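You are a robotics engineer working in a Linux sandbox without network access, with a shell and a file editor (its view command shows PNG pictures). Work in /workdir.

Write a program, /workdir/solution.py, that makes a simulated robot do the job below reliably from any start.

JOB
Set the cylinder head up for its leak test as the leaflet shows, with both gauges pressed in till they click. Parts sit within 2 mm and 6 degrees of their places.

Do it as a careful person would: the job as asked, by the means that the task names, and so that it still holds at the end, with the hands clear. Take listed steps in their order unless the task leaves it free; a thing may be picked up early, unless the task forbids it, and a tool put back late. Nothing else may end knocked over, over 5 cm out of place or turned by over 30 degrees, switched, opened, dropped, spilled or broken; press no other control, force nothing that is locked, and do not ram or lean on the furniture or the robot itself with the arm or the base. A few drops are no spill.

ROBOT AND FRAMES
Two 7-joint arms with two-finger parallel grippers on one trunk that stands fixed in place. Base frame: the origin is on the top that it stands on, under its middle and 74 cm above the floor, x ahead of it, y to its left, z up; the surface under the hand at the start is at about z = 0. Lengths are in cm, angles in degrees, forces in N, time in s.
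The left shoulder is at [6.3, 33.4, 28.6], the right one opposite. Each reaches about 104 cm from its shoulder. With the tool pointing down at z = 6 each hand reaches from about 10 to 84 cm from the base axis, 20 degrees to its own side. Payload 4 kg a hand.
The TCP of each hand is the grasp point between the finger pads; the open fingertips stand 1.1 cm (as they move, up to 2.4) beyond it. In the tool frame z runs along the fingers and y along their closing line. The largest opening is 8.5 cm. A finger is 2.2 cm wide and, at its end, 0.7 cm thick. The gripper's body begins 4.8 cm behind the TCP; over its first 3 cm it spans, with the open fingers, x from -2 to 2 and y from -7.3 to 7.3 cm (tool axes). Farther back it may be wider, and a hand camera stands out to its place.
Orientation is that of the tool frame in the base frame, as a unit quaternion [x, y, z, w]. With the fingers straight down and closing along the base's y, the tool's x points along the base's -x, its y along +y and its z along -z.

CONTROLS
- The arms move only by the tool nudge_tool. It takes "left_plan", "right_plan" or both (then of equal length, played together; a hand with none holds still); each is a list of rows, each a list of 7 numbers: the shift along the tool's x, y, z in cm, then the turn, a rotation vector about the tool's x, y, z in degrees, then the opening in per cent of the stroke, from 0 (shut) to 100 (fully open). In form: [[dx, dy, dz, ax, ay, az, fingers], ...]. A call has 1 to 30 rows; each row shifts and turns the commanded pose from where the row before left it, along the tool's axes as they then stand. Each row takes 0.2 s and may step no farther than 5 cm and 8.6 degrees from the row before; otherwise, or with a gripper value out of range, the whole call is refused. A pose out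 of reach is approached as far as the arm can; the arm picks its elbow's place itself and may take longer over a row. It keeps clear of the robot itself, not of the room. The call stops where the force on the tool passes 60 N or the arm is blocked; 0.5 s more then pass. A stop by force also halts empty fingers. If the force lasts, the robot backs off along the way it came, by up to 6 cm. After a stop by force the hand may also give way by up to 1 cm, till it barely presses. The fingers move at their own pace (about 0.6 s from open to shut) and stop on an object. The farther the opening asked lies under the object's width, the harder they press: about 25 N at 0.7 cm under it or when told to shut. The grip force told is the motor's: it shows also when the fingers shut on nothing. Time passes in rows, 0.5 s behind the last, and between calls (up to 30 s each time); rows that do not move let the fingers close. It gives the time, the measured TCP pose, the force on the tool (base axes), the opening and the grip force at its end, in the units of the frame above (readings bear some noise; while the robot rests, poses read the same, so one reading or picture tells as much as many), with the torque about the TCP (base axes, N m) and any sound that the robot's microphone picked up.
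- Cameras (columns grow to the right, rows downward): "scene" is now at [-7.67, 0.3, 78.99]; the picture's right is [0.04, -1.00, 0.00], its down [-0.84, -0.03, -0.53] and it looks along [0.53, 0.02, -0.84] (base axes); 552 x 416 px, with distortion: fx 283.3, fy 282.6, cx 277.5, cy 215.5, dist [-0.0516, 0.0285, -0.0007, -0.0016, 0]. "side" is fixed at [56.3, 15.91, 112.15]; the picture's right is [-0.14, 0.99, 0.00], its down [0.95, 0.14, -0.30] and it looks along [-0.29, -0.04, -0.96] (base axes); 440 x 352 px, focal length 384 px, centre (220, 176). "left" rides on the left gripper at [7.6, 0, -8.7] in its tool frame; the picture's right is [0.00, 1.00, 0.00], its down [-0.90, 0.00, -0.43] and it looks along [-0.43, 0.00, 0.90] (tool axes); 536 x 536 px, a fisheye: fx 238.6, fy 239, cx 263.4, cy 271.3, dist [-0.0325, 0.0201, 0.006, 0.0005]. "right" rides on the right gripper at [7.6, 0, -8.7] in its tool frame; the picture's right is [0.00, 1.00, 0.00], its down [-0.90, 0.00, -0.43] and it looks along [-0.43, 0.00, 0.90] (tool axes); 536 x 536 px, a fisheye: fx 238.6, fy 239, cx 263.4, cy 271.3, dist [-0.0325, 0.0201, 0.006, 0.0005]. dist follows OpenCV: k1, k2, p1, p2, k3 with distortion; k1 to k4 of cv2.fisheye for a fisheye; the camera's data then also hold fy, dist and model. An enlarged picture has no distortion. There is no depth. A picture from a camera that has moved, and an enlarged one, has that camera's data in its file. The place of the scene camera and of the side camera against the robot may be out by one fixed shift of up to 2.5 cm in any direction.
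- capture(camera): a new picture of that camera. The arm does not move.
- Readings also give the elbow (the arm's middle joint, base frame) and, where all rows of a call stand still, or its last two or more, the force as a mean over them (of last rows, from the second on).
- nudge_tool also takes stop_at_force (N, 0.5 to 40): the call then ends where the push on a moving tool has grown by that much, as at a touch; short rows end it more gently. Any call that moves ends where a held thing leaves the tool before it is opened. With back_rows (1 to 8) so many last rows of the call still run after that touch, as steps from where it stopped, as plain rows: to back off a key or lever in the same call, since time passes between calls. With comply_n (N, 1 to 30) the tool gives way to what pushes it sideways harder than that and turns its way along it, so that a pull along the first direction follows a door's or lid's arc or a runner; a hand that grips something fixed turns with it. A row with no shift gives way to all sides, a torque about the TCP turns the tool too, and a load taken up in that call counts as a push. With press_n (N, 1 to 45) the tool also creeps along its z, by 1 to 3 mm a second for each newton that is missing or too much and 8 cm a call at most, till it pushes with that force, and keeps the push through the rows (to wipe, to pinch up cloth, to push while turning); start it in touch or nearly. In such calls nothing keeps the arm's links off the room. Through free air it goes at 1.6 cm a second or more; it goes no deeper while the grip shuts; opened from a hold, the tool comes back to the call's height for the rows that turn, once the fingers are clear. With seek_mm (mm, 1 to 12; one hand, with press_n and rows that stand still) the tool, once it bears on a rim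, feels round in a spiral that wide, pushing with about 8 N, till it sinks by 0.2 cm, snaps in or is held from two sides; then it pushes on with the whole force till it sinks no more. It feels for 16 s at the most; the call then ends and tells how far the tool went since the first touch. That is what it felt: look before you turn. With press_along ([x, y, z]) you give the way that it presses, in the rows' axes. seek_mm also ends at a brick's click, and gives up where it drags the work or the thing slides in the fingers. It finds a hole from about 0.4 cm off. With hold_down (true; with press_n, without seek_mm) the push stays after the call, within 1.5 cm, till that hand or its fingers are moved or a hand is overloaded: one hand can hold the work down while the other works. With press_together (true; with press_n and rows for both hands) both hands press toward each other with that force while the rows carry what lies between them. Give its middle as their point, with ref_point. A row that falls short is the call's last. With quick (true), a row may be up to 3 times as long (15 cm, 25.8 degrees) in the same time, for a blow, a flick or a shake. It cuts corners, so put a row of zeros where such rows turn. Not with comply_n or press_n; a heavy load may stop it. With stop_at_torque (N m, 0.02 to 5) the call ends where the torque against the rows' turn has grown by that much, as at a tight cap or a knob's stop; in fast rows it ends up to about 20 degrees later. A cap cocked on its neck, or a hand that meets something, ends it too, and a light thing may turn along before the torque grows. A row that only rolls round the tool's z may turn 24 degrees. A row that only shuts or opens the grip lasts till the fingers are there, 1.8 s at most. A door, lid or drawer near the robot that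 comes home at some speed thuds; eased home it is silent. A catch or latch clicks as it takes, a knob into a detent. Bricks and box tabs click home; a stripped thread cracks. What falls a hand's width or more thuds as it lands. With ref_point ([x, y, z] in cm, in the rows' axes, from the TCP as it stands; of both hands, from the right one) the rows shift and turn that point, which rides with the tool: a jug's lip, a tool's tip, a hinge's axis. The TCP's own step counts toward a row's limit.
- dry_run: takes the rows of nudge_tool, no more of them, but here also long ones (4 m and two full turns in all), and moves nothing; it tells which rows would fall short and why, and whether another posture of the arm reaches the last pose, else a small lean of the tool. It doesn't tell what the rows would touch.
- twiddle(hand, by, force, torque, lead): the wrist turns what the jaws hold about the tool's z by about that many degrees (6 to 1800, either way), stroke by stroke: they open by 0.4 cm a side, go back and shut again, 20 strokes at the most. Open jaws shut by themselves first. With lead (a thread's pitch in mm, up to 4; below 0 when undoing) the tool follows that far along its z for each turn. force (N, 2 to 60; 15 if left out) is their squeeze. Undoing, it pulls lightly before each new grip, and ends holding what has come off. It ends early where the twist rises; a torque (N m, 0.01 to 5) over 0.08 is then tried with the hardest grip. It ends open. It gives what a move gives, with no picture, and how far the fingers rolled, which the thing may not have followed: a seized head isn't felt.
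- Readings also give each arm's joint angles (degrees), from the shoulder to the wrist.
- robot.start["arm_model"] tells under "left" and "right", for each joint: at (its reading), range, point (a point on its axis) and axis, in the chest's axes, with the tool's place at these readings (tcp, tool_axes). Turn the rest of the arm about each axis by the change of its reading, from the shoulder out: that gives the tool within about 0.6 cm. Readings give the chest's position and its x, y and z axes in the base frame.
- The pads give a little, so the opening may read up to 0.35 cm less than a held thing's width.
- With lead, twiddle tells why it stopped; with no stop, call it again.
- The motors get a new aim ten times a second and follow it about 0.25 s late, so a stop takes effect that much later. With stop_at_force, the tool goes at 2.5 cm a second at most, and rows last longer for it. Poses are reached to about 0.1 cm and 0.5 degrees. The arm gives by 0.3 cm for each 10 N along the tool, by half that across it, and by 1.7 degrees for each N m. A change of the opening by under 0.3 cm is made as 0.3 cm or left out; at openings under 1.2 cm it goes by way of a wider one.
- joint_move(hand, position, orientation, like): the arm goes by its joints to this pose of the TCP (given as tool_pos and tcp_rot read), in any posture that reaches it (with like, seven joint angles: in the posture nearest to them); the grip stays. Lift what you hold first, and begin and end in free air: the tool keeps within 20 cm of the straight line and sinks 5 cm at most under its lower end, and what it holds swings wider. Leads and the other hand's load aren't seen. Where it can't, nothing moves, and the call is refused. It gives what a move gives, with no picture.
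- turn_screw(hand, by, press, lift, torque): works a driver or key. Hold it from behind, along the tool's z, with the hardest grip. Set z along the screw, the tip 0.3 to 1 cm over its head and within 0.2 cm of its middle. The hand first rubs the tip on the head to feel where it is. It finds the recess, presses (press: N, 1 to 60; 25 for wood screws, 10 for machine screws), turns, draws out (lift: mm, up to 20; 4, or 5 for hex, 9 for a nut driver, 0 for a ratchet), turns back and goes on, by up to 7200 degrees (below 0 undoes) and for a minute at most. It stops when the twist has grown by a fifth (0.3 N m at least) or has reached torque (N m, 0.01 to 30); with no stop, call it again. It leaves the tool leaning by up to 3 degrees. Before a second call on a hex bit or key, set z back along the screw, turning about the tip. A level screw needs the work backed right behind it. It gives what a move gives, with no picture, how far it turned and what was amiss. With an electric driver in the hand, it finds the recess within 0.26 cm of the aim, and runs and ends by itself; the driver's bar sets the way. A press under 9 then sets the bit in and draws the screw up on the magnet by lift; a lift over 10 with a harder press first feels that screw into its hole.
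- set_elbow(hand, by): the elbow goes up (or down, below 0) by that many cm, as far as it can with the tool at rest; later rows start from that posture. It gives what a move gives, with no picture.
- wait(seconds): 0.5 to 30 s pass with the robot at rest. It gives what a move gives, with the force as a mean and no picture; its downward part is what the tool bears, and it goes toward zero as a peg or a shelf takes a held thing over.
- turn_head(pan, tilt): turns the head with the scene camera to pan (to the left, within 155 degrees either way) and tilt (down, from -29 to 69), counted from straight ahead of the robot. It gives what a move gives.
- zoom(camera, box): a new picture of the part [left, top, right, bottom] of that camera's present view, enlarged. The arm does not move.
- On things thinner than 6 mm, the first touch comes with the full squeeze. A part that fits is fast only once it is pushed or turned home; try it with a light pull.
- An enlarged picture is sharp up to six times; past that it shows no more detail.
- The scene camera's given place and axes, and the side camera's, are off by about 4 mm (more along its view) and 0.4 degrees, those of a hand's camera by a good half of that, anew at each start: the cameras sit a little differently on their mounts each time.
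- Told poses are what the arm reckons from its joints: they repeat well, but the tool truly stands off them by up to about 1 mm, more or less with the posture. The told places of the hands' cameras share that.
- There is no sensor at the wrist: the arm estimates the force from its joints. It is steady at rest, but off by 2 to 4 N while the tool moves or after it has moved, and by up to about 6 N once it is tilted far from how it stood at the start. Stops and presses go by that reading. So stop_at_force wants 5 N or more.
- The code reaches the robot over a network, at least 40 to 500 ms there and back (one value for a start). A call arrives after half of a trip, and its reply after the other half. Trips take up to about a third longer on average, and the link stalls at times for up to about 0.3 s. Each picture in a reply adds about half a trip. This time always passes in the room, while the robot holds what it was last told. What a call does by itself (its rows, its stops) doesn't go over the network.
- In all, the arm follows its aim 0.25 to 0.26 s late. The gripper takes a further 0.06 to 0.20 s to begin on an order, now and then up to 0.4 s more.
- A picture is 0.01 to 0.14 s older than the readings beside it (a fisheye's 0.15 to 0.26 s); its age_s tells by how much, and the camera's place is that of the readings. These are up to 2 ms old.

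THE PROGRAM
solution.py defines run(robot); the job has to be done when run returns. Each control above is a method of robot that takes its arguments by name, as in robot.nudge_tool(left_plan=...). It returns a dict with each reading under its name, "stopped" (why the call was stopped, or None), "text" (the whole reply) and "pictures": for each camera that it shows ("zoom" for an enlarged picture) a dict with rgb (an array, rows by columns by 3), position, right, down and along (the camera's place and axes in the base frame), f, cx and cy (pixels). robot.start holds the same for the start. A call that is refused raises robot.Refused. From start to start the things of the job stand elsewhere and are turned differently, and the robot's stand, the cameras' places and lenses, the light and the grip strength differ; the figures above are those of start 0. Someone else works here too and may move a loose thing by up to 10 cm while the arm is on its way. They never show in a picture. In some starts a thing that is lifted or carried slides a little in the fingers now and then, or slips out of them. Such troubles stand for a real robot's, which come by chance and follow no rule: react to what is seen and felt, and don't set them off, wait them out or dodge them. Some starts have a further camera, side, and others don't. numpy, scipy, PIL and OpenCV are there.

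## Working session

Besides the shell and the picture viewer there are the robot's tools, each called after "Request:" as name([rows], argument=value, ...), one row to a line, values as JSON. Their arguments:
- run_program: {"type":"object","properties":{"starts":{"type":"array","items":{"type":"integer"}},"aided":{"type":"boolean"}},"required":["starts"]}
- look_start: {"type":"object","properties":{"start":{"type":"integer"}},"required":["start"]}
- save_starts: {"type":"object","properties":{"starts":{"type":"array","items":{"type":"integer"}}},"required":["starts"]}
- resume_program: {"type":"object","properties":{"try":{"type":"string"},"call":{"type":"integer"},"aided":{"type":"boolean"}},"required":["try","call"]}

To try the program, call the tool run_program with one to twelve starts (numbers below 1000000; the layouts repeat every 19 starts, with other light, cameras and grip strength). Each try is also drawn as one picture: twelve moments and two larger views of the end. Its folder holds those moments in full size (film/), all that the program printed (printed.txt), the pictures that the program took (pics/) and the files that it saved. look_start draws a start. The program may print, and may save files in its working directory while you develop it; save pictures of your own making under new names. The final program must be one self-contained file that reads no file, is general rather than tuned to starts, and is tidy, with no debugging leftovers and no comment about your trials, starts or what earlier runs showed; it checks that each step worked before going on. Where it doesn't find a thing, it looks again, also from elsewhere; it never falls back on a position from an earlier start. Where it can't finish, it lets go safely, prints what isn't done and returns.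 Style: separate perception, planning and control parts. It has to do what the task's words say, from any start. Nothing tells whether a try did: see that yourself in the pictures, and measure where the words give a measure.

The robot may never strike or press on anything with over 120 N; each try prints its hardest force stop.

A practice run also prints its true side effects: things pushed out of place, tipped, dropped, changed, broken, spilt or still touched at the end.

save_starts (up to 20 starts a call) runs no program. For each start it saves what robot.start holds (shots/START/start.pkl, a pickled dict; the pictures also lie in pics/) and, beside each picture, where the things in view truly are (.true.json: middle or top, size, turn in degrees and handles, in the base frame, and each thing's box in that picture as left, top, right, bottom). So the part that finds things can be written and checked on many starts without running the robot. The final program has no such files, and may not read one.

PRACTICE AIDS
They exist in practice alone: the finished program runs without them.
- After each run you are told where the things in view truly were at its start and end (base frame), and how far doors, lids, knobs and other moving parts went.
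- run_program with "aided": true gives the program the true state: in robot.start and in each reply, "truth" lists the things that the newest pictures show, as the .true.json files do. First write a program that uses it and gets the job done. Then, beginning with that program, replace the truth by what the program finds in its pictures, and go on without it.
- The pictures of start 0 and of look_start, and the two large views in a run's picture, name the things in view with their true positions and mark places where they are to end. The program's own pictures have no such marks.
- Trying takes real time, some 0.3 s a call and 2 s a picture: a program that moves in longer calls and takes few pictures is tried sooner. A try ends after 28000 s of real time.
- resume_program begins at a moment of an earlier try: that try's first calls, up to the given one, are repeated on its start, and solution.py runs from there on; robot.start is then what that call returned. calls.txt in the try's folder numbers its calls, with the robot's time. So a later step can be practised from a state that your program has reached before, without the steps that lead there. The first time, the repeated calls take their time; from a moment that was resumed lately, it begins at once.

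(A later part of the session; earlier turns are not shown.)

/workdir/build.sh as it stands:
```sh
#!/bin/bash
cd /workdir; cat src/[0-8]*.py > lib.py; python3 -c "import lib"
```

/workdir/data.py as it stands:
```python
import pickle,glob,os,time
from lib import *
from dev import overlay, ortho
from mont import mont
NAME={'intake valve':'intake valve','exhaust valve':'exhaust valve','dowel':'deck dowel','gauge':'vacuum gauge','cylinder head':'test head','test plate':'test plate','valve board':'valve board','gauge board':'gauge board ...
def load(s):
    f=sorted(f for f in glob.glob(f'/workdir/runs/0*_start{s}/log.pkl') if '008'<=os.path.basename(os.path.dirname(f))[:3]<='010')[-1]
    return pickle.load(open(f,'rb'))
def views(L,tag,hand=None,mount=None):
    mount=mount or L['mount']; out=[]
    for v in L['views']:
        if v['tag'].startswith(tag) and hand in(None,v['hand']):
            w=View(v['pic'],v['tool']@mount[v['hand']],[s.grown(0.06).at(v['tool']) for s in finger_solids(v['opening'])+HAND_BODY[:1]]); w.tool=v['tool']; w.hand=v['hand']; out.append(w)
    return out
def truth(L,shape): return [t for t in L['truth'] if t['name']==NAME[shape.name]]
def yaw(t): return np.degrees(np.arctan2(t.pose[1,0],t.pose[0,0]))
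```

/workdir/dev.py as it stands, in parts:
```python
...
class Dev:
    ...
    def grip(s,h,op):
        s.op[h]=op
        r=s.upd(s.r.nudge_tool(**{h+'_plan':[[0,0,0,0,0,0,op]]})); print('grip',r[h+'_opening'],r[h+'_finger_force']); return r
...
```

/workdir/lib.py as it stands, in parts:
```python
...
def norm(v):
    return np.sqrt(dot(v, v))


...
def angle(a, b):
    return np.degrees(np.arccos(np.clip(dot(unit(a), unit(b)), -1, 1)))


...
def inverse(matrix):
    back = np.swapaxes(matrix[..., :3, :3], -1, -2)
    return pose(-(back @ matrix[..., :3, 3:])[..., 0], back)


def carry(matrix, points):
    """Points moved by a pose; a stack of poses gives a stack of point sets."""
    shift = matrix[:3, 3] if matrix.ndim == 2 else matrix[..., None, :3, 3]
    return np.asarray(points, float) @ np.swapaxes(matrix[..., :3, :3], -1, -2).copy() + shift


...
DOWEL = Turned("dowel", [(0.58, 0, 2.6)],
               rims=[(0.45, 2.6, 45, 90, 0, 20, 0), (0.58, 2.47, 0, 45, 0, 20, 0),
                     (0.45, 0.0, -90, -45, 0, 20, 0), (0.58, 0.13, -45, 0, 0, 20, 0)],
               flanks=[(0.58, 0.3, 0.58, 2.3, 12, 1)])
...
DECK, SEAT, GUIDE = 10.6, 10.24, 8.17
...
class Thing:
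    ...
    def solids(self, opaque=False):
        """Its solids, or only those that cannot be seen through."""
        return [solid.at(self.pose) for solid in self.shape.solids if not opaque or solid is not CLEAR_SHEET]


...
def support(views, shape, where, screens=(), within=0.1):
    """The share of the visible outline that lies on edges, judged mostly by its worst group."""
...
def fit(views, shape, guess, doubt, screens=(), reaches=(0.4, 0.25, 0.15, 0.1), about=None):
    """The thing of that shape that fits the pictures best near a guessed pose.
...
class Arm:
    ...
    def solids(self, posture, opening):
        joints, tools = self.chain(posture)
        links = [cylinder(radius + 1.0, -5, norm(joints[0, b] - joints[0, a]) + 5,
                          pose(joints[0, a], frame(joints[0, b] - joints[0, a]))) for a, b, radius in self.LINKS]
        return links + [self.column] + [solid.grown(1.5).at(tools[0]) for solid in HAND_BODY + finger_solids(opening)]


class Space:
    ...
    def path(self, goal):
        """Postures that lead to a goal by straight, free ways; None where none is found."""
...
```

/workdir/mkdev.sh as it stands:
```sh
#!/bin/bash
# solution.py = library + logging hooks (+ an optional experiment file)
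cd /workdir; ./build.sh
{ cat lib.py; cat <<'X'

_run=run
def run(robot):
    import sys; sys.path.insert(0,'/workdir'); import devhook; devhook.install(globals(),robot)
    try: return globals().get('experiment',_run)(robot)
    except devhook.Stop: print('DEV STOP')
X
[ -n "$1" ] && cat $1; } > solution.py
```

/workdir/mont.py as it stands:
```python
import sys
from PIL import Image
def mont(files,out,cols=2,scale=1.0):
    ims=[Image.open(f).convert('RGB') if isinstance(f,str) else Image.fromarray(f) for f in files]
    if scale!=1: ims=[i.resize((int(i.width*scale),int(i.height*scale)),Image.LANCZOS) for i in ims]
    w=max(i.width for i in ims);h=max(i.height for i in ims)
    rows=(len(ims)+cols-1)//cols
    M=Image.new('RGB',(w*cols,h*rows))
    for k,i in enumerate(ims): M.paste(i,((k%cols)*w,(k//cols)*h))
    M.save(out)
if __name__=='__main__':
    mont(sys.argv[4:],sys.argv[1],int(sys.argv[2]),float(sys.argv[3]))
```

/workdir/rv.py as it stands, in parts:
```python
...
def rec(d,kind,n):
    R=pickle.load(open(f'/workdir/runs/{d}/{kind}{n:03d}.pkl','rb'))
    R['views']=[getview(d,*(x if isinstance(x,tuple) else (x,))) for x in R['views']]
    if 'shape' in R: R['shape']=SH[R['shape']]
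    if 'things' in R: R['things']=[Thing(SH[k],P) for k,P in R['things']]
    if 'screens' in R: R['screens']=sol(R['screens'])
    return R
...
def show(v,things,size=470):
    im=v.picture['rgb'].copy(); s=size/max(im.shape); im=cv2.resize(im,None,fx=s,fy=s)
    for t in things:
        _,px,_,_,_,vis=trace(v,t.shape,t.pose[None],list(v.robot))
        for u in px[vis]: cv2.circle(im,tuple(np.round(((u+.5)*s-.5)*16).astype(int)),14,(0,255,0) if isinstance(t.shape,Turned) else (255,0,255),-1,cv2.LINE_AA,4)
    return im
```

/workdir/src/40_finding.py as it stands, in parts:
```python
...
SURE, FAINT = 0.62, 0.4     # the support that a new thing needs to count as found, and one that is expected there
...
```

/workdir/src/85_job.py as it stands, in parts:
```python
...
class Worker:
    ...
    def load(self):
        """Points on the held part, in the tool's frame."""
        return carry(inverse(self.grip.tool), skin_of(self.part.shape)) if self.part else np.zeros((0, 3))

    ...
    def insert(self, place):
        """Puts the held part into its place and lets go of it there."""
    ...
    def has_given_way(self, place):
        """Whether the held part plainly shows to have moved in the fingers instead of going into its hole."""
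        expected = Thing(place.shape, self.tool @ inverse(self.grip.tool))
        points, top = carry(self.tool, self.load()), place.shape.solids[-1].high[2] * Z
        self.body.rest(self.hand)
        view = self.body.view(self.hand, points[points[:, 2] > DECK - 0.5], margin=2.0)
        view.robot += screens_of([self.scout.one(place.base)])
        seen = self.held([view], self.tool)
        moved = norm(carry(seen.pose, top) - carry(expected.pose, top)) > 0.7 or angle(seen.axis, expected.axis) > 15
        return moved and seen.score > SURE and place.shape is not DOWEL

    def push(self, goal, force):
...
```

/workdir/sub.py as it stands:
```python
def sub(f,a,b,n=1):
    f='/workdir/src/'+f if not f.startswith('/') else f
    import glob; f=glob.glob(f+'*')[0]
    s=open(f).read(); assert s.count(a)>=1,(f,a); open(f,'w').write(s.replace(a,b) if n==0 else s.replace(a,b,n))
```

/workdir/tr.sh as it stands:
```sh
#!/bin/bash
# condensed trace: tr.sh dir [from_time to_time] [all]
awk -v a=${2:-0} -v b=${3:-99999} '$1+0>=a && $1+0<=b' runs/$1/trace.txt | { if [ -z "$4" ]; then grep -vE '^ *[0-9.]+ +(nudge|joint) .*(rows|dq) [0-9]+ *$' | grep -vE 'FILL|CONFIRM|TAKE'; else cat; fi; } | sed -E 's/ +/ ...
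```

```bash
cd /workdir; export OMP_NUM_THREADS=1; ./build.sh; cat > tmp/t30.py <<'E'
import sys; sys.path.insert(0,'/workdir')
from rv import *
import re
ims=[]
for f in sorted(glob.glob('/workdir/runs/01[78]_*/h*.pkl')):
    d=f.split('/')[-2]; n=int(f[-7:-4]); R=pickle.load(open(f,'rb'))
    if len(R['views'])!=1 or R['shape']=='dowel': continue
    g=R['guess']
    if g[2,3]>13 or abs(g[2,2])<0.9 or abs(g[1,3]-5)>22: continue
    try: R=rec(d,'h',n)
    except Exception as e: continue
    sh=R['shape']; doubt=np.array([0.3, 0.1, 0.3, 2, 5, 2])
    b=fit(R['views'],sh,g,doubt*.3,(),(0.3,0.2,0.1,0.06),about=R['pads'])
    s=support(R['views'],sh,R['pose'],(),0.06)
    if b.score<0.72: print(d,n,sh.name,'near %.2f'%b.score,'best %.2f'%s,(R['pose']-g)[:3,3],g[:3,3])
E
python3 tmp/t30.py
```

```text
017_start0 43 intake valve near 0.67 best 0.80 [ 0.3   0.23 -0.27] [34.63 -2.53  2.95]
017_start0 52 intake valve near 0.00 best 0.09 [-9.41 -4.71  3.94] [34.61  1.55  3.53]
017_start0 68 intake valve near 0.66 best 0.78 [-0.8  -1.06  0.19] [34.59  8.55  3.43]
017_start0 177 intake valve near 0.35 best 0.50 [-0.18  0.44 -0.36] [34.52 12.64  3.04]
017_start1 25 intake valve near 0.65 best 0.80 [ 1.12  0.18 -0.21] [29.54  7.37  3.52]
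017_start1 52 intake valve near 0.64 best 0.73 [-0.33 -0.41  0.16] [29.41 22.52  3.46]
017_start1 61 exhaust valve near 0.43 best 0.80 [-0.39 -0.01 -0.12] [25.55  7.5   3.25]
017_start1 70 exhaust valve near 0.47 best 0.62 [ 0.08 -0.38  0.21] [25.56 11.62  3.29]
017_start1 79 exhaust valve near 0.43 best 0.75 [-1.49  0.54 -0.52] [25.57 18.59  3.29]
017_start1 82 exhaust valve near 0.39 best 0.73 [-0.08  0.16 -0.07] [25.46 18.57  3.28]
017_start1 98 exhaust valve near 0.11 best 0.58 [ 0.05 -2.47  0.96] [25.32 22.35  3.48]
017_start2 23 intake valve near 0.70 best 0.70 [-0.01 -0.   -0.  ] [29.76  2.56  2.94]
017_start2 32 intake valve near 0.22 best 0.80 [-0.07 -0.1  -0.15] [29.48  6.69  3.26]
017_start2 41 intake valve near 0.22 best 0.79 [-0.21 -0.22 -0.26] [29.4  13.42  3.3 ]
017_start2 50 intake valve near 0.25 best 0.76 [ 0.12 -0.08 -0.08] [29.53 17.53  3.34]
017_start2 59 exhaust valve near 0.27 best 0.81 [ 0.17 -0.13 -0.12] [25.46  2.57  3.39]
017_start2 68 exhaust valve near 0.31 best 0.81 [-0.15 -0.19 -0.29] [25.29  6.51  3.35]
017_start2 77 exhaust valve near 0.18 best 0.76 [ 0.26 -0.25 -0.13] [25.46 13.5   3.4 ]
017_start2 86 exhaust valve near 0.20 best 0.63 [-0.48 -3.98  1.43] [25.4  17.55  3.58]
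017_start2 89 exhaust valve near 0.10 best 0.59 [-0.35 -4.36  1.85] [25.41 17.61  3.6 ]
017_start2 121 test plate near 0.55 best 0.55 [ 0.08  0.01 -0.06] [27.46  9.85 10.74]
017_start2 130 gauge near 0.63 best 0.83 [0.08 0.16 0.06] [27.6   3.75 12.01]
017_start3 23 intake valve near 0.71 best 0.71 [ 0.01  0.   -0.01] [24.49 -2.59  3.63]
017_start3 27 intake valve near 0.57 best 0.77 [-0.16  0.39 -0.25] [27.05 26.17  6.51]
017_start3 32 intake valve near 0.48 best 0.64 [ 0.33  0.37 -0.31] [24.44  1.5   3.23]
017_start3 41 intake valve near 0.29 best 0.50 [-1.89  0.96  1.01] [24.44  8.38  3.25]
017_start3 50 intake valve near 0.69 best 0.80 [-0.45  0.5  -0.39] [24.78 12.44  3.55]
017_start3 59 exhaust valve near 0.27 best 0.70 [-0.67 -0.27 -0.52] [20.43 -2.65  3.32]
017_start3 68 exhaust valve near 0.35 best 0.56 [ 0.76 -0.31  0.32] [20.3   1.52  3.36]
017_start3 77 exhaust valve near 0.35 best 0.59 [ 0.64 -0.49  0.33] [20.39  8.37  3.28]
017_start3 81 exhaust valve near 0.53 best 0.78 [-0.56  0.44 -0.44] [21.1  26.42  6.49]
017_start3 86 exhaust valve near 0.40 best 0.53 [-0.32 -0.81  0.21] [20.45 12.52  3.27]
017_start3 118 test plate near 0.50 best 0.50 [ 0.07  0.02 -0.01] [22.52  5.03 10.71]
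017_start3 127 gauge near 0.51 best 0.73 [0.33 0.03 0.03] [22.5  -1.25 12.02]
017_start3 136 gauge near 0.58 best 0.79 [ 0.31 -0.18  0.06] [22.43 11.22 12.01]
018_start0 23 intake valve near 0.48 best 0.79 [ 0.31  0.12 -0.29] [34.66 -2.5   2.93]
018_start0 38 intake valve near 0.33 best 0.65 [ 0.38 -0.07  0.02] [34.48  1.66  3.  ]
018_start0 54 intake valve near 0.66 best 0.76 [ 1.    0.66 -1.93] [34.47  8.38  3.64]
018_start0 57 intake valve near 0.68 best 0.78 [-0.93 -0.85 -1.75] [34.52  8.49  3.56]
018_start0 62 intake valve near 0.40 best 0.67 [-0.73 -1.    0.18] [34.44  8.45  4.04]
018_start0 78 intake valve near 0.64 best 0.72 [-1.28 -1.21  0.31] [34.4  12.53  3.59]
018_start0 81 intake valve near 0.68 best 0.78 [-1.03 -0.81 -1.69] [34.41 12.56  3.55]
018_start0 86 intake valve near 0.64 best 0.80 [-1.02 -0.9  -1.67] [34.42 12.54  3.5 ]
018_start0 89 intake valve near 0.61 best 0.76 [-0.01  0.   -1.46] [34.6  12.68  3.62]
018_start0 107 intake valve near 0.64 best 0.77 [-0.18 -0.82  0.1 ] [34.49 12.63  3.45]
018_start0 116 exhaust valve near 0.56 best 0.80 [-0.55  0.2  -0.24] [30.5  -2.45  3.23]
018_start0 125 exhaust valve near 0.48 best 0.76 [ 0.2  -0.36  0.03] [30.45  1.65  3.22]
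018_start0 134 exhaust valve near 0.38 best 0.80 [ 0.01 -0.42  0.01] [30.6   8.44  3.28]
018_start0 157 exhaust valve near 0.64 best 0.74 [-0.68 -0.98  0.18] [30.34 12.47  3.91]
018_start0 189 test plate near 0.54 best 0.54 [ 0.03 -0.01  0.02] [32.49  5.09 10.67]
018_start0 198 gauge near 0.66 best 0.83 [ 0.16  0.12 -0.01] [32.5  -1.13 12.01]
018_start0 207 gauge near 0.72 best 0.72 [ 0.01 -0.01 -0.01] [32.55 11.27 11.98]
018_start1 23 intake valve near 0.28 best 0.75 [-0.73 -0.09 -0.21] [29.58  7.57  3.23]
018_start1 32 intake valve near 0.51 best 0.72 [-0.45 -0.54 -0.3 ] [29.48 11.66  2.93]
018_start1 41 intake valve near 0.35 best 0.77 [-0.46 -0.55 -0.3 ] [29.46 18.55  2.94]
018_start1 50 intake valve near 0.64 best 0.74 [-1.07 -0.9  -1.64] [29.38 22.58  3.56]
018_start1 53 intake valve near 0.53 best 0.80 [-0.96 -0.94 -1.64] [29.36 22.59  3.53]
018_start1 62 intake valve near 0.55 best 0.74 [-0.78 -0.88  0.3 ] [29.26 22.45  3.92]
018_start1 71 exhaust valve near 0.70 best 0.81 [-0.03 -0.38  0.07] [25.58  7.48  3.26]
018_start1 80 exhaust valve near 0.56 best 0.65 [-0.33  0.6  -0.15] [25.64 11.62  3.22]
018_start1 89 exhaust valve near 0.49 best 0.76 [-0.64  0.23 -0.32] [25.51 18.55  3.2 ]
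018_start1 105 exhaust valve near 0.15 best 0.62 [-0.   -2.52  1.02] [25.3  22.45  3.45]
018_start1 108 exhaust valve near 0.16 best 0.62 [ 0.09 -3.47  1.34] [25.3  22.35  3.5 ]
018_start4 32 intake valve near 0.58 best 0.67 [ 0.27  0.32 -0.26] [29.63 -3.4   3.23]
018_start4 36 intake valve near 0.72 best 0.72 [ 0.02 -0.03 -0.01] [29.77 21.07  6.44]
018_start4 41 intake valve near 0.47 best 0.79 [-0.15 -0.47  0.04] [29.66  3.53  2.91]
018_start4 64 intake valve near 0.64 best 0.78 [-0.49 -0.63  0.08] [29.51  7.52  3.6 ]
018_start4 73 exhaust valve near 0.69 best 0.81 [ 0.01 -0.11 -0.18] [25.57 -7.5   3.29]
018_start4 82 exhaust valve near 0.67 best 0.78 [ 0.22  0.42 -0.25] [25.47 -3.52  3.27]
018_start4 91 exhaust valve near 0.51 best 0.81 [-0.07 -0.35 -0.07] [25.52  3.52  3.28]
018_start4 118 exhaust valve near 0.27 best 0.56 [ 0.07 -0.27 -0.12] [25.53  7.54  4.24]
018_start4 150 test plate near 0.48 best 0.48 [-0.01  0.02 -0.  ] [27.53 -0.11 10.66]
018_start4 159 gauge near 0.66 best 0.75 [ 0.03 -0.23 -0.04] [27.55 -6.24 12.  ]
018_start5 32 intake valve near 0.60 best 0.70 [ 0.22  0.29 -0.27] [34.71  1.56  2.94]
018_start5 36 intake valve near 0.20 best 0.76 [ 0.14  0.16 -0.28] [33.95 23.09  6.1 ]
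018_start5 41 intake valve near 0.52 best 0.69 [-0.21 -0.24 -0.07] [34.68  8.57  2.94]
018_start5 50 intake valve near 0.38 best 0.69 [-0.01 -0.28 -0.16] [34.61 12.6   3.36]
018_start5 77 exhaust valve near 0.00 best 0.13 [2.97 8.66 4.21] [30.48  8.71  3.64]
018_start5 99 exhaust valve near 0.20 best 0.63 [-0.3  -0.89  0.07] [30.4  12.55  4.2 ]
018_start5 131 test plate near 0.49 best 0.49 [ 0.02  0.01 -0.02] [32.45  4.79 10.7 ]
018_start6 23 intake valve near 0.69 best 0.69 [ 0.   -0.   -0.01] [29.56  2.54  3.18]
018_start6 32 intake valve near 0.44 best 0.78 [-0.39 -0.12 -0.24] [29.6  6.7  2.9]
018_start6 41 intake valve near 0.00 best 0.12 [2.82 9.2  4.11] [29.49 13.45  3.47]
018_start6 50 intake valve near 0.64 best 0.80 [-0.35 -0.83  0.13] [29.41 17.53  3.49]
018_start6 59 exhaust valve near 0.48 best 0.76 [ 0.08 -0.34  0.03] [25.52  2.57  3.21]
018_start6 68 exhaust valve near 0.58 best 0.78 [ 0.23 -0.28  0.04] [25.46  6.65  3.21]
018_start6 77 exhaust valve near 0.72 best 0.72 [ 0.   -0.03 -0.01] [25.51 13.43  3.25]
018_start6 86 exhaust valve near 0.00 best 0.38 [-0.17 -1.26  0.64] [25.33 17.53  3.02]
018_start8 50 intake valve near 0.63 best 0.71 [-0.1  -0.39  0.04] [29.6   7.5   2.94]
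018_start8 77 exhaust valve near 0.61 best 0.77 [-0.54  0.9  -0.35] [25.56  3.26  3.27]
018_start8 118 test plate near 0.50 best 0.50 [ 0.   -0.01  0.03] [27.44  0.05 10.56]
```

```bash
cd /workdir; W=190 ./tr.sh 018_start5 625 665 all; echo; W=190 ./tr.sh 018_start0 290 304 all; echo;  W=190 ./tr.sh 018_start4 825 847 all
```

```text
 627.0 joint l [20.34 21.02 12.39] F [-2. 1. 1.] op 3.72 dq 1 
 630.1 joint l [37.45 22.66 19.82] F [-1. 0. 0.] op 3.72 dq 2 
 631.7 joint l [25.19 13.66 21.76] F [-2. -0. -1.] op 3.72 dq 1 
 635.2 in_place v 78l 79r exhaust 0.81 [-0. 0. 0.05] lean 0.1 | reg 0.88 [-0.04 -0.02 0.] 0.69 [0.04 -0.01 -0.]
 635.2 FILL exhaust | call 341 real 456
 635.2 picks exhaust [15.5 23.24 2.18] 62 0 t0.9
 635.2 picks exhaust [15.5 23.24 2.18] 62 18 w0.5 pitch 90 op 2.1 cost 3.1 z[-0.4 0.25 -0.88] lift [0. 0. 4.] t10.1
 635.2 TAKE left | call 341 real 467
 646.1 nudge l [25.24 13.67 21.75] F [-2. -0. -1.] op 2.13 rows 1 
 650.1 joint l [11.36 17.8 24.83] F [-1. 0. 1.] op 2.13 dq 2 
 655.2 joint l [17.92 21.76 9.77] F [-1. 1. 3.] op 2.13 dq 2 
 656.1 nudge l [17.92 21.76 9.77] F [-1. 1. 3.] op 2.13 rows 1 
 657.3 spot v 80l exhaust 0.12 [15.44 23.19 2.18] d [-0.05 -0.04 0.] 0.1
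 657.3 !! TROUBLE the exhaust is not where it was
 657.3 FILL exhaust | call 347 real 473
 657.3 SURVEY left [15.5 23.24 0.] 16 | call 347 real 473
 661.0 joint l [21.91 26.88 19.65] F [-2. 1. 0.] op 2.13 dq 1 

 290.1 joint l [35.34 24.11 13.03] F [-0. -1. -1.] op 3.85 dq 0 
 291.0 nudge l [35.34 24.11 13.01] F [-1. -1. -1.] op 3.85 rows 1 
 292.2 spot v 26l intake 0.85 [35.46 21.72 2.59] d [0.05 0.08 -0.] 0.2
 297.4 nudge l [32.93 23.48 6.56] F [0. -1. 0.] op 3.85 rows 16 
 298.6 nudge l [32.94 23.48 6.58] F [0. -1. 0.] op 3.15 rows 1 
 302.4 nudge l [34.33 23.96 14.43] F [1. -1. -2.] op 0.0 rows 8 stopped in row 8 (left hand): the held thing left the tool; the commanded pose is now the measured one 
 302.4 !! TROUBLE the intake slipped out
 302.4 FILL intake | call 141 real 190
 302.4 SURVEY left [34. 33.88 0.] 24 | call 141 real 190

 829.7 joint l [26.04 20.26 15.07] F [1. -0. -0.] op 4.33 dq 0 
 832.0 joint l [21.68 15.01 14.19] F [-1. 0. 0.] op 4.33 dq 1 
 833.2 nudge l [21.66 15. 14.19] F [-1. 0. -0.] op 3.32 rows 1 
 834.5 spot v 94l exhaust 0.81 [19.39 19.88 0.83] d [0.02 -0.04 -0.] 0.1
 841.3 nudge l [21.15 16.32 3.32] F [0. -1. 1.] op 3.32 rows 20 
 842.5 nudge l [21.17 16.32 3.33] F [0. -1. 1.] op 2.69 rows 1 
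 845.5 nudge l [21.14 16.3 9.47] F [-0. 1. 1.] op 0.0 rows 8 stopped in row 7 (left hand): the held thing left the tool; the commanded pose is now the measured one 
 845.5 !! TROUBLE the exhaust slipped out
 845.5 FILL exhaust | call 436 real 564
 845.5 SURVEY left [27.57 -0.02 10.59] 16 | call 436 real 564
```

```bash
cd /workdir; export OMP_NUM_THREADS=1; cat > tmp/t31.py <<'E'
import sys; sys.path.insert(0,'/workdir')
from rv import *
from mont import mont
ims=[]
for d,n in (('018_start1',105),('018_start6',41),('018_start0',81),('017_start2',59)):
    R=rec(d,'h',n); v=R['views'][0]
    ims.append(show(v,[Thing(R['shape'],R['guess'])],400)); ims.append(show(v,[Thing(R['shape'],R['pose'])],400))
mont(ims,'tmp/a.png',4,1)
E
python3 tmp/t31.py; W=190 ./tr.sh 018_start1 640 740 | head -40
```

```text
 650.4 in_hand v 75l 0.90 tip [23.16 47.19 6.41] d [-0.04 0.01 0.03] turn 0.1 lean 0.2 | reg t0.0
 650.4 INSERT exhaust | call 324 real 420
 658.5 in_hand v 76l 77r 0.80 tip [25.42 11.53 13.54] d [0.19 0.1 -0.05] turn 1.0 lean 1.0 | reg 0.96 [0.03 -0.02 0.] 0.49 [-0.1 0.32 0.02] t0.0
 663.9 in_hand v 78l 79r 0.83 tip [25.45 11.47 11.24] d [0. -0. -0.01] turn 0.2 lean 0.3 | reg 0.95 [0.03 -0.02 0.] 0.56 [-0.13 0.31 0.01] t0.0
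 674.2 in_hand v 80l 0.65 tip [25.3 12.21 3.07] d [-0.33 0.6 -0.15] turn 2.8 lean 2.9 | reg t1.7
 686.1 in_place v 81l 82r exhaust 0.80 [0. 0. 0.06] lean 0.3 | reg 0.73 [-0.03 -0.03 0.] 0.39 [-0. -0. -0.]
 686.1 picks exhaust [28.78 52.66 4.81] 1 18 w2.7 pitch -0 op 4.3 cost 1.7 z[-0.01 -0.01 -1.] lift [0. 0. 6.] t3.0
 696.8 spot v 83l exhaust 0.79 [28.74 52.65 4.8] d [-0.03 -0.01 -0.] 0.1
 708.5 in_hand v 84l 0.74 tip [28.59 52.6 6.46] d [0.02 0.02 -0.01] turn 0.1 lean 1.1 | reg t0.0
 708.5 INSERT exhaust | call 358 real 452
 716.4 in_hand v 85l 86r 0.77 tip [25.69 18.29 13.38] d [0.42 0.05 -0.17] turn 1.5 lean 1.7 | reg 0.84 [0.02 -0.02 -0.] 0.57 [-0.13 0.37 0.01] t1.0
 722.5 in_hand v 87l 88r 0.80 tip [25.33 18.37 11.37] d [-0.01 -0.01 0.06] turn 0.2 lean 0.2 | reg 0.86 [0.02 -0.04 -0.] 0.66 [-0.15 0.4 0.01] t0.1
 732.8 in_hand v 89l 0.76 tip [24.87 18.78 2.88] d [-0.64 0.23 -0.32] turn 2.2 lean 2.3 | reg t0.3
```

View /workdir/tmp/a.png

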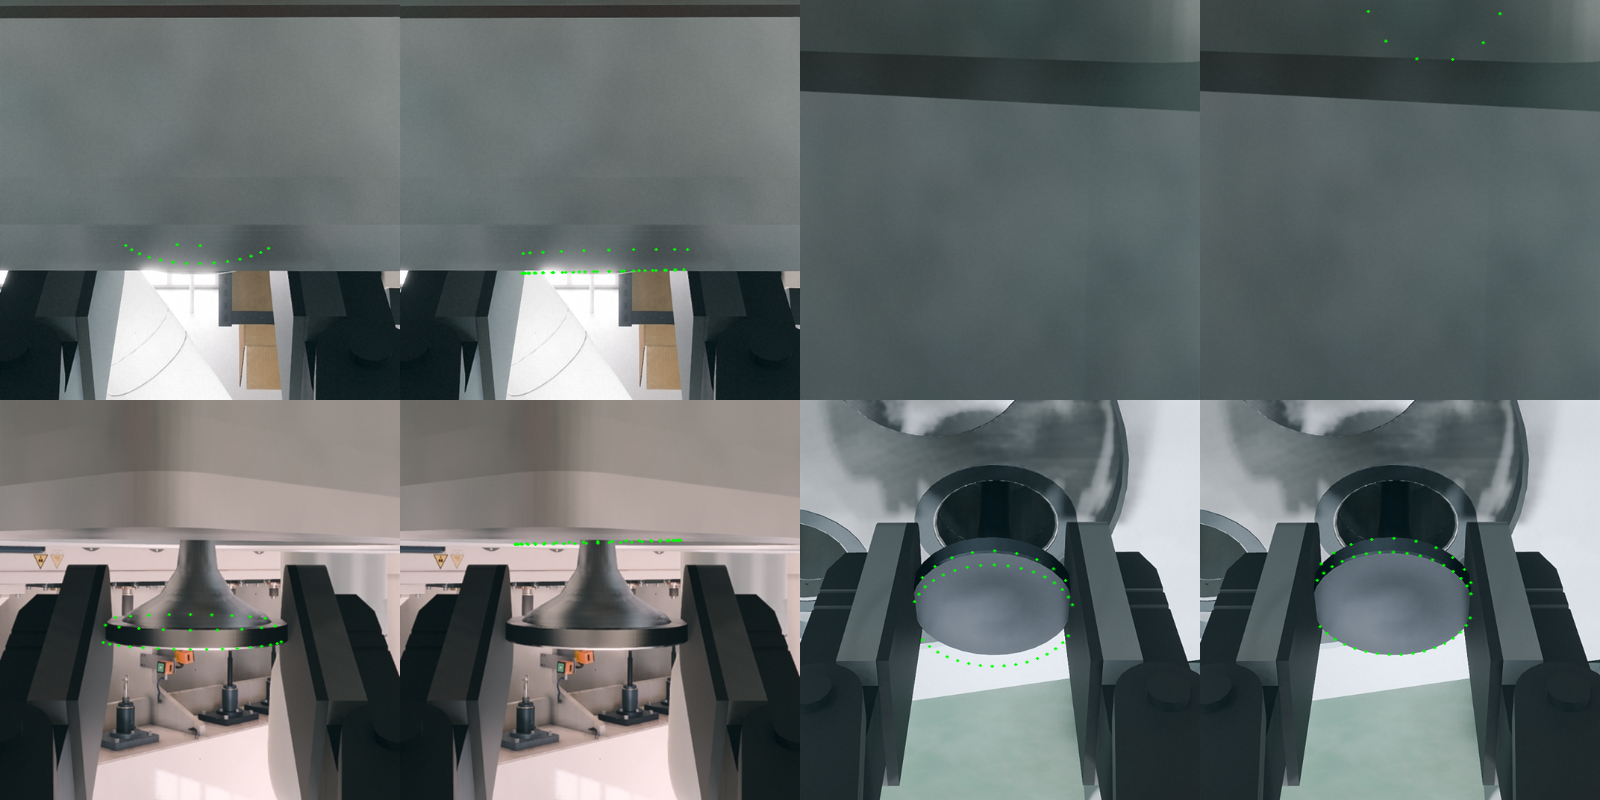

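```bash
cd /workdir; export OMP_NUM_THREADS=1; python3 - <<'E'
from sub import sub
sub('85','''        expected = Thing(place.shape, self.tool @ inverse(self.grip.tool))
        points, top = carry(self.tool, self.load()), place.shape.solids[-1].high[2] * Z
''','''        if place.shape is DOWEL or (self.tool @ self.body.mount[self.hand])[2, 3] < DECK + 7:
            return False
        expected = Thing(place.shape, self.tool @ inverse(self.grip.tool))
        points, top = carry(self.tool, self.load()), place.shape.solids[-1].high[2] * Z
''')
sub('85','''        moved = norm(carry(seen.pose, top) - carry(expected.pose, top)) > 0.7 or angle(seen.axis, expected.axis) > 15
        return moved and seen.score > SURE and place.shape is not DOWEL
''','''        risen = (carry(seen.pose, top) - carry(expected.pose, top))[2]
        return seen.score > SURE and (risen > 0.7 or angle(seen.axis, expected.axis) > 15)
''')
E
./build.sh; W=220 ./tr.sh 018_start5 0 720 | grep -E 'found|TROUBLE|picks|spot'; W=220 ./tr.sh 018_start0 302 420 | grep -E 'found|TROUBLE|picks|spot|SURV'
```

```text
 190.7 found v 12l 13l 14l 15l 16l [4, 4] ['e 0.88/0.55 [37.1 31.4 4.8] 1', 'i 0.79/0.50 [37.1 36.6 4.8] 0', 'i 0.75/0.50 [31.1 31.4 4.8] 0', 'e 0.86/0.33 [26.3 38.9 0.8] 83', 'e 0.85/0.37 [39.4 52.1 0.8] 83', 'i 0.73/0.
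 190.7 picks intake [31.11 31.36 4.81] 0 18 w3.2 pitch -0 op 4.8 cost 1.5 z[-0. 0. -1.] lift [0. 0. 6.] t4.3
 228.8 spot v 17l intake 0.74 [31.1 31.37 4.81] d [-0.01 0.01 -0.] 0.0
 271.8 picks intake [37.11 36.6 4.81] 0 6 w3.2 pitch -0 op 4.8 cost 1.1 z[-0. 0.01 -1.] lift [0. 0. 6.] t5.4
 282.2 spot v 26l intake 0.73 [37.11 36.62 4.81] d [-0. 0.02 0.] 0.0
 324.4 picks intake [34.12 23.23 4.43] 4 6 w3.2 pitch -0 op 4.8 cost 1.1 z[0.01 -0.06 -1.] lift [0. 0. 6.] t2.7
 333.6 spot v 35l intake 0.78 [34.09 23.27 4.43] d [-0.03 0.04 0.] 0.1
 375.8 picks intake [27.05 47.29 0.96] 81 18 w3.2 pitch 75 op 4.8 cost 3.2 z[-0.1 -0.04 -0.99] lift [0. 0. 4.] t5.7
 389.6 spot v 44l intake 0.93 [27.04 47.34 0.96] d [-0. 0.05 -0.] 0.4
 442.1 picks exhaust [37.1 31.38 4.81] 1 14 w2.7 pitch -0 op 4.3 cost 1.2 z[-0.01 0.01 -1.] lift [0. 0. 6.] t4.8
 452.1 spot v 53l exhaust 0.78 [37.1 31.4 4.81] d [-0. 0.02 -0.] 0.1
 496.7 picks exhaust [15.5 23.24 2.18] 62 0 t0.7
 496.7 picks exhaust [26.28 38.9 0.83] 83 13 w2.7 pitch -45 op 3.3 cost 4.8 z[0.22 -0.57 -0.79] lift [0. 0. 6.] t5.1
 513.3 spot v 62l exhaust 0.91 [26.29 38.92 0.83] d [0.01 0.02 -0.] 0.1
 565.2 picks exhaust [15.5 23.24 2.18] 62 0 t1.1
 565.2 picks exhaust [39.41 52.09 0.83] 83 18 w2.7 pitch -75 op 4.3 cost 3.6 z[0.13 -0.03 -0.99] lift [0. 0. 4.] t8.7
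 578.3 spot v 71l exhaust 0.84 [39.43 52.06 0.83] d [0.02 -0.02 0.] 0.2
 635.2 picks exhaust [15.5 23.24 2.18] 62 0 t0.9
 635.2 picks exhaust [15.5 23.24 2.18] 62 18 w0.5 pitch 90 op 2.1 cost 3.1 z[-0.4 0.25 -0.88] lift [0. 0. 4.] t10.1
 657.3 spot v 80l exhaust 0.12 [15.44 23.19 2.18] d [-0.05 -0.04 0.] 0.1
 657.3 !! TROUBLE the exhaust is not where it was
 689.3 found v 81l 82l 83l 84l 85l [0, 1] ['e 0.86/0.39 [14.6 22.3 0.8] 83'] t29
 689.3 picks exhaust [14.61 22.27 0.83] 83 0 t1.5
 689.3 picks exhaust [14.61 22.27 0.83] 83 12 w0.4 pitch 90 op 2.0 cost 3.9 z[0.01 0.51 -0.86] lift [0. 0. 4.] t25.0
 302.4 !! TROUBLE the intake slipped out
 302.4 SURVEY left [34. 33.88 0.] 24 | call 141 real 190
 337.5 found v 27l 28l 29l 30l 31l [1, 0] ['i 0.76/0.17 [32.3 19.9 1.5] 90'] t23
 337.5 picks intake [32.26 19.89 1.51] 90 0 t0.7
 337.5 picks intake [26.63 40.64 0.96] 81 0 t0.8
 337.5 picks intake [25.26 32.01 0.96] 81 10 w3.2 pitch -15 op 4.8 cost 4.1 z[0.54 -0.74 -0.41] lift [0. 0. 6.] t4.0
 375.4 spot v 32l intake 0.86 [25.35 31.99 0.96] d [0.09 -0.02 0.] 0.1
```

```bash
cd /workdir; export OMP_NUM_THREADS=1; ./mkdev.sh; tail -8 solution.py; df -h . | tail -1
```

```text
def run(robot):
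    Job(robot).run()

_run=run
def run(robot):
    import sys; sys.path.insert(0,'/workdir'); import devhook; devhook.install(globals(),robot)
    try: return globals().get('experiment',_run)(robot)
    except devhook.Stop: print('DEV STOP')
/dev/vda        252G  7.2G   74G   9% /
```

Request:
run_program(starts=[10,11,12,13,14,15], aided=true)

```text
start 10: the program ran to its end; ended at 1266 s after 641 calls; force stops 0; side effects: none; picture: runs/019_start10/film.png
truly, at the start (base frame, cm): intake valve middle [30.5, 39.7, 4.4], turned 44.0 degrees; intake valve middle [32.0, 31.6, 4.8], turned -90.0 degrees; intake valve middle [26.0, 26.4, 4.8], turned -90.0 degrees; intake valve middle [32.0, 21.2, 4.8], turned -90.0 degrees; exhaust valve middle [21.9, 35.5, 0.8], turned -172.0 degrees; exhaust valve middle [26.0, 31.6, 4.8], turned -90.0 degrees; exhaust valve middle [36.7, 28.8, 2.5], turned -135.0 degrees; exhaust valve middle [27.2, 17.7, 3.4], turned -19.0 degrees; deck dowel middle [25.3, -46.0, 1.3], turned -84.0 degrees; deck dowel middle [24.0, -16.8, 1.3], turned -147.0 degrees; test plate middle [35.5, -31.5, 3.7], turned -90.0 degrees; vacuum gauge middle [24.5, -32.5, 2.7], turned -90.0 degrees; vacuum gauge middle [24.5, -40.0, 2.7], turned -90.0 degrees; test head middle [27.5, 0.0, 5.3], turned -90.0 degrees; valve board middle [29.0, 29.0, 1.7], turned -90.0 degrees; leak test leaflet middle [55.2, 5.9, 13.3], turned -89.0 degrees
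truly, at the end (base frame, cm): intake valve middle [29.6, 7.5, 6.0], turned 1.0 degrees; intake valve middle [29.5, -7.5, 6.0], turned -143.0 degrees; intake valve middle [29.5, -3.5, 6.0], turned -158.0 degrees; intake valve middle [29.6, 3.4, 6.0], turned -124.0 degrees; exhaust valve middle [25.5, 7.6, 6.0], turned -36.0 degrees; exhaust valve middle [25.4, -7.5, 6.0], turned -134.0 degrees; exhaust valve middle [25.4, 3.5, 6.0], turned -28.0 degrees; exhaust valve middle [25.4, -3.4, 6.0], turned -136.0 degrees; deck dowel middle [31.5, -11.4, 10.9], turned -22.0 degrees; deck dowel middle [23.5, 11.4, 10.9], turned -146.0 degrees; test plate middle [27.5, -0.1, 12.9], turned -90.0 degrees; vacuum gauge middle [27.5, -6.3, 14.1], turned -88.0 degrees; vacuum gauge middle [27.5, 6.1, 14.1], turned -100.0 degrees
The head is set up for its leak test.

start 11: the program ran to its end; ended at 719 s after 334 calls; force stops 0; side effects: none; picture: runs/019_start11/film.png
truly, at the start (base frame, cm): intake valve middle [21.0, 41.8, 4.8], turned -90.0 degrees; intake valve middle [27.0, 36.6, 4.8], turned -90.0 degrees; intake valve middle [15.7, 28.9, 0.9], turned 26.0 degrees; intake valve middle [31.8, 26.8, 2.6], turned -141.0 degrees; exhaust valve middle [27.0, 41.8, 4.8], turned -90.0 degrees; exhaust valve middle [21.0, 36.6, 4.8], turned -90.0 degrees; exhaust valve middle [27.0, 31.4, 4.8], turned -90.0 degrees; exhaust valve middle [15.0, 32.1, 2.1], turned 140.0 degrees; deck dowel middle [18.4, -17.4, 1.7], turned -92.0 degrees; deck dowel middle [25.6, -11.6, 1.3], turned 55.0 degrees; test plate middle [32.4, -37.7, 3.7], turned -62.0 degrees; vacuum gauge middle [17.9, -28.3, 2.7], turned -92.0 degrees; vacuum gauge middle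 [16.2, -41.4, 2.3], turned 136.0 degrees; test head middle [22.5, 5.0, 5.3], turned -90.0 degrees; leak test leaflet middle [50.7, 16.8, 13.3], turned -91.0 degrees; gauge board middle [25.0, -27.6, 0.7], turned -92.0 degrees
truly, at the end (base frame, cm): intake valve middle [24.5, 1.5, 6.0], turned -130.0 degrees; intake valve middle [24.6, -2.6, 6.0], turned -165.0 degrees; intake valve middle [15.7, 28.9, 0.9], turned 26.0 degrees; intake valve middle [24.6, 8.4, 6.0], turned -52.0 degrees; exhaust valve middle [27.0, 41.8, 4.8], turned -90.0 degrees; exhaust valve middle [21.0, 36.6, 4.8], turned -90.0 degrees; exhaust valve middle [27.0, 31.4, 4.8], turned -90.0 degrees; exhaust valve middle [15.4, 31.6, 2.5], turned 136.0 degrees; deck dowel middle [18.4, -17.4, 1.7], turned -92.0 degrees; deck dowel middle [25.6, -11.6, 1.3], turned 55.0 degrees; test plate middle [32.4, -37.7, 3.7], turned -62.0 degrees; vacuum gauge middle [17.9, -28.3, 2.7], turned -92.0 degrees; vacuum gauge middle [16.2, -41.4, 2.3], turned 136.0 degrees; gauge board middle [25.0, -27.6, 0.7], turned -92.0 degrees; test head middle [22.5, 5.0, 5.3], turned -90.0 degrees; leak test leaflet middle [50.7, 16.8, 13.3], turned -91.0 degrees
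Setback: the exhaust valve slipped out
Setback: no intake valve can be gripped
Setback: no intake valve can be gripped
Setback: no intake valve can be gripped
DEV STOP

start 12: the program ran to its end; ended at 805 s after 399 calls; force stops 0; side effects: none; picture: runs/019_start12/film.png
truly, at the start (base frame, cm): intake valve middle [20.9, 41.5, 4.8], turned -90.0 degrees; intake valve middle [26.9, 36.3, 4.8], turned -90.0 degrees; intake valve middle [13.6, 31.8, 0.9], turned -108.0 degrees; intake valve middle [30.4, 26.6, 3.4], turned -142.0 degrees; exhaust valve middle [24.7, 47.6, 0.8], turned 55.0 degrees; exhaust valve middle [13.7, 38.1, 0.8], turned 28.0 degrees; exhaust valve middle [26.8, 31.1, 4.8], turned -90.0 degrees; exhaust valve middle [20.8, 25.9, 4.8], turned -90.0 degrees; deck dowel middle [20.7, -18.7, 1.7], turned -93.0 degrees; deck dowel middle [22.1, -11.5, 1.3], turned 57.0 degrees; test plate middle [31.2, -29.2, 3.7], turned -93.0 degrees; vacuum gauge middle [20.1, -29.7, 2.7], turned -93.0 degrees; vacuum gauge middle [19.7, -37.1, 2.7], turned -93.0 degrees; gauge board middle [27.2, -29.0, 0.7], turned -93.0 degrees; valve board middle [23.9, 33.7, 1.7], turned -90.0 degrees
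truly, at the end (base frame, cm): intake valve middle [24.5, 1.6, 6.0], turned -128.0 degrees; intake valve middle [24.6, -2.6, 6.0], turned -167.0 degrees; intake valve middle [13.6, 31.8, 0.9], turned -108.0 degrees; intake valve middle [24.6, 8.4, 6.0], turned -127.0 degrees; exhaust valve middle [24.7, 47.6, 0.8], turned 55.0 degrees; exhaust valve middle [13.7, 38.1, 0.8], turned 28.0 degrees; exhaust valve middle [26.9, 31.1, 4.8], turned -88.0 degrees; exhaust valve middle [38.9, 46.2, 0.8], turned 21.0 degrees; deck dowel middle [20.7, -18.7, 1.7], turned -93.0 degrees; deck dowel middle [22.1, -11.5, 1.3], turned 57.0 degrees; test plate middle [31.2, -29.2, 3.7], turned -93.0 degrees; vacuum gauge middle [20.1, -29.7, 2.7], turned -93.0 degrees; vacuum gauge middle [19.7, -37.1, 2.7], turned -93.0 degrees; gauge board middle [27.2, -29.0, 0.7], turned -93.0 degrees; test head middle [22.5, 5.0, 5.3], turned -90.0 degrees
Setback: the intake valve slipped out
Setback: no intake valve can be gripped
Setback: no intake valve can be gripped
Setback: no intake valve can be gripped
DEV STOP

start 13: the program ran to its end; ended at 1590 s after 864 calls; force stops 0; side effects: none; picture: runs/019_start13/film.png
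truly, at the start (base frame, cm): intake valve middle [22.4, 36.7, 4.8], turned -90.0 degrees; intake valve middle [28.4, 31.5, 4.8], turned -90.0 degrees; intake valve middle [22.4, 26.3, 4.8], turned -90.0 degrees; intake valve middle [29.0, 17.5, 0.9], turned 92.0 degrees; exhaust valve middle [41.5, 37.1, 0.8], turned -93.0 degrees; exhaust valve middle [22.4, 31.5, 4.8], turned -90.0 degrees; exhaust valve middle [28.4, 26.3, 4.8], turned -90.0 degrees; exhaust valve middle [22.4, 21.1, 4.8], turned -90.0 degrees; deck dowel middle [19.8, -38.7, 1.3], turned 149.0 degrees; deck dowel middle [43.4, -30.5, 1.3], turned -36.0 degrees; test plate middle [35.5, -31.5, 3.7], turned -90.0 degrees; vacuum gauge middle [24.5, -32.5, 2.7], turned -90.0 degrees; vacuum gauge middle [24.5, -40.0, 2.7], turned -90.0 degrees; leak test leaflet middle [55.2, 7.2, 13.3], turned -91.0 degrees; test head middle [27.5, 0.0, 5.3], turned -90.0 degrees; gauge board middle [31.5, -31.5, 0.7], turned -90.0 degrees
truly, at the end (base frame, cm): intake valve middle [29.6, 3.4, 6.0], turned -135.0 degrees; intake valve middle [29.6, -3.4, 6.0], turned -135.0 degrees; intake valve middle [29.5, -7.6, 6.0], turned -164.0 degrees; intake valve middle [29.6, 7.5, 6.0], turned 50.0 degrees; exhaust valve middle [25.4, 3.4, 6.0], turned -1.0 degrees; exhaust valve middle [25.5, 7.6, 6.0], turned 176.0 degrees; exhaust valve middle [25.4, -7.5, 6.0], turned -136.0 degrees; exhaust valve middle [25.4, -3.4, 6.0], turned -115.0 degrees; deck dowel middle [23.5, 11.4, 10.9], turned 101.0 degrees; deck dowel middle [31.5, -11.4, 10.9], turned -7.0 degrees; test plate middle [27.5, 0.1, 12.9], turned -90.0 degrees; vacuum gauge middle [27.5, -6.1, 14.1], turned -84.0 degrees; vacuum gauge middle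 [27.5, 6.3, 14.1], turned 7.0 degrees
Setback: the intake valve slipped out
Setback: the intake valve is not where it was
Setback: the left arm was stopped: stopped (left hand): the held thing left the tool; the commanded pose is now the measured one
Setback: the exhaust valve slipped out
The head is set up for its leak test.

start 14: the program ran to its end; ended at 1077 s after 586 calls; force stops 0; side effects: none; picture: runs/019_start14/film.png
truly, at the start (base frame, cm): intake valve middle [33.4, 41.2, 4.8], turned -96.0 degrees; intake valve middle [38.8, 35.4, 4.8], turned -96.0 degrees; intake valve middle [32.3, 30.8, 4.8], turned -96.0 degrees; intake valve middle [42.5, 24.8, 2.6], turned -20.0 degrees; exhaust valve middle [39.4, 40.5, 4.8], turned -96.0 degrees; exhaust valve middle [32.9, 36.0, 4.8], turned -96.0 degrees; exhaust valve middle [38.3, 30.2, 4.8], turned -96.0 degrees; exhaust valve middle [31.8, 25.6, 4.8], turned -96.0 degrees; deck dowel middle [47.8, -11.8, 1.3], turned 24.0 degrees; deck dowel middle [29.6, -22.8, 1.7], turned -109.0 degrees; test plate middle [44.7, -35.0, 3.6], turned -153.0 degrees; vacuum gauge middle [27.5, -29.0, 2.7], turned -109.0 degrees; vacuum gauge middle [25.1, -36.1, 2.7], turned -109.0 degrees; valve board middle [35.6, 33.1, 1.7], turned -96.0 degrees; test head middle [32.5, 5.0, 5.3], turned -90.0 degrees; leak test leaflet middle [61.2, 3.7, 13.3], turned -92.0 degrees
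truly, at the end (base frame, cm): intake valve middle [34.6, -2.5, 6.0], turned -164.0 degrees; intake valve middle [34.6, 1.6, 6.0], turned -146.0 degrees; intake valve middle [34.6, 8.4, 6.0], turned -124.0 degrees; intake valve middle [34.6, 12.6, 6.0], turned 69.0 degrees; exhaust valve middle [30.4, -2.6, 6.0], turned 174.0 degrees; exhaust valve middle [30.5, 1.5, 6.0], turned -155.0 degrees; exhaust valve middle [30.5, 8.4, 6.0], turned -140.0 degrees; exhaust valve middle [30.5, 12.5, 6.0], turned -128.0 degrees; deck dowel middle [28.5, 16.4, 10.9], turned 70.0 degrees; deck dowel middle [36.5, -6.4, 10.9], turned -94.0 degrees; test plate middle [32.5, 5.0, 12.9], turned -90.0 degrees; vacuum gauge middle [32.5, 11.2, 14.1], turned -133.0 degrees; vacuum gauge middle [32.5, -1.2, 14.1], turned -84.0 degrees
The head is set up for its leak test.

start 15: the program ran to its end; ended at 1265 s after 740 calls; force stops 0; side effects: lt dowel1 is still touched; picture: runs/019_start15/film.png
truly, at the start (base frame, cm): intake valve middle [31.0, 41.8, 4.8], turned -90.0 degrees; intake valve middle [37.0, 36.6, 4.8], turned -90.0 degrees; intake valve middle [31.0, 31.4, 4.8], turned -90.0 degrees; intake valve middle [37.0, 26.2, 4.8], turned -90.0 degrees; exhaust valve middle [37.0, 41.8, 4.8], turned -90.0 degrees; exhaust valve middle [22.7, 39.3, 0.8], turned -53.0 degrees; exhaust valve middle [41.6, 48.5, 0.8], turned 1.0 degrees; exhaust valve middle [25.4, 27.0, 4.4], turned 7.0 degrees; deck dowel middle [38.6, -12.0, 1.3], turned 129.0 degrees; deck dowel middle [28.7, -11.2, 0.6], turned 180.0 degrees; test plate middle [43.0, -28.0, 3.6], turned -42.0 degrees; vacuum gauge middle [24.9, -44.0, 2.1], turned 149.0 degrees;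 vacuum gauge middle [24.9, -35.2, 2.7], turned -93.0 degrees; test head middle [32.5, 5.0, 5.3], turned -90.0 degrees; leak test leaflet middle [62.1, 13.6, 13.3], turned -88.0 degrees; valve board middle [34.0, 34.0, 1.7], turned -90.0 degrees
truly, at the end (base frame, cm): intake valve middle [34.5, 8.4, 6.0], turned -146.0 degrees; intake valve middle [34.5, 12.5, 6.0], turned 53.0 degrees; intake valve middle [34.6, 1.5, 6.0], turned -127.0 degrees; intake valve middle [34.5, -2.5, 6.0], turned -135.0 degrees; exhaust valve middle [30.4, -2.5, 6.0], turned -161.0 degrees; exhaust valve middle [30.4, 12.6, 6.0], turned -41.0 degrees; exhaust valve middle [30.5, 8.4, 6.0], turned -24.0 degrees; exhaust valve middle [30.4, 1.5, 6.0], turned 31.0 degrees; deck dowel middle [36.5, -6.4, 10.9], turned 124.0 degrees; deck dowel middle [19.8, -11.5, 67.8], turned -30.0 degrees; test plate middle [43.0, -28.0, 3.6], turned -42.0 degrees; vacuum gauge middle [24.9, -44.0, 2.1], turned 149.0 degrees; vacuum gauge middle [24.9, -35.2, 2.7], turned -93.0 degrees; valve board middle [34.0, 34.0, 1.7], turned -90.0 degrees; test head middle [32.5, 5.0, 5.3], turned -90.0 degrees; leak test leaflet middle [62.1, 13.6, 13.3], turned -88.0 degrees
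Setback: the left arm was stopped: stopped (left hand): the held thing left the tool; the commanded pose is now the measured one
Setback: the intake valve slipped out
Setback: the intake valve is not where it was
Setback: the right arm finds no free way
Setback: the right arm finds no free way
Setback: the right arm finds no free way
DEV STOP
```

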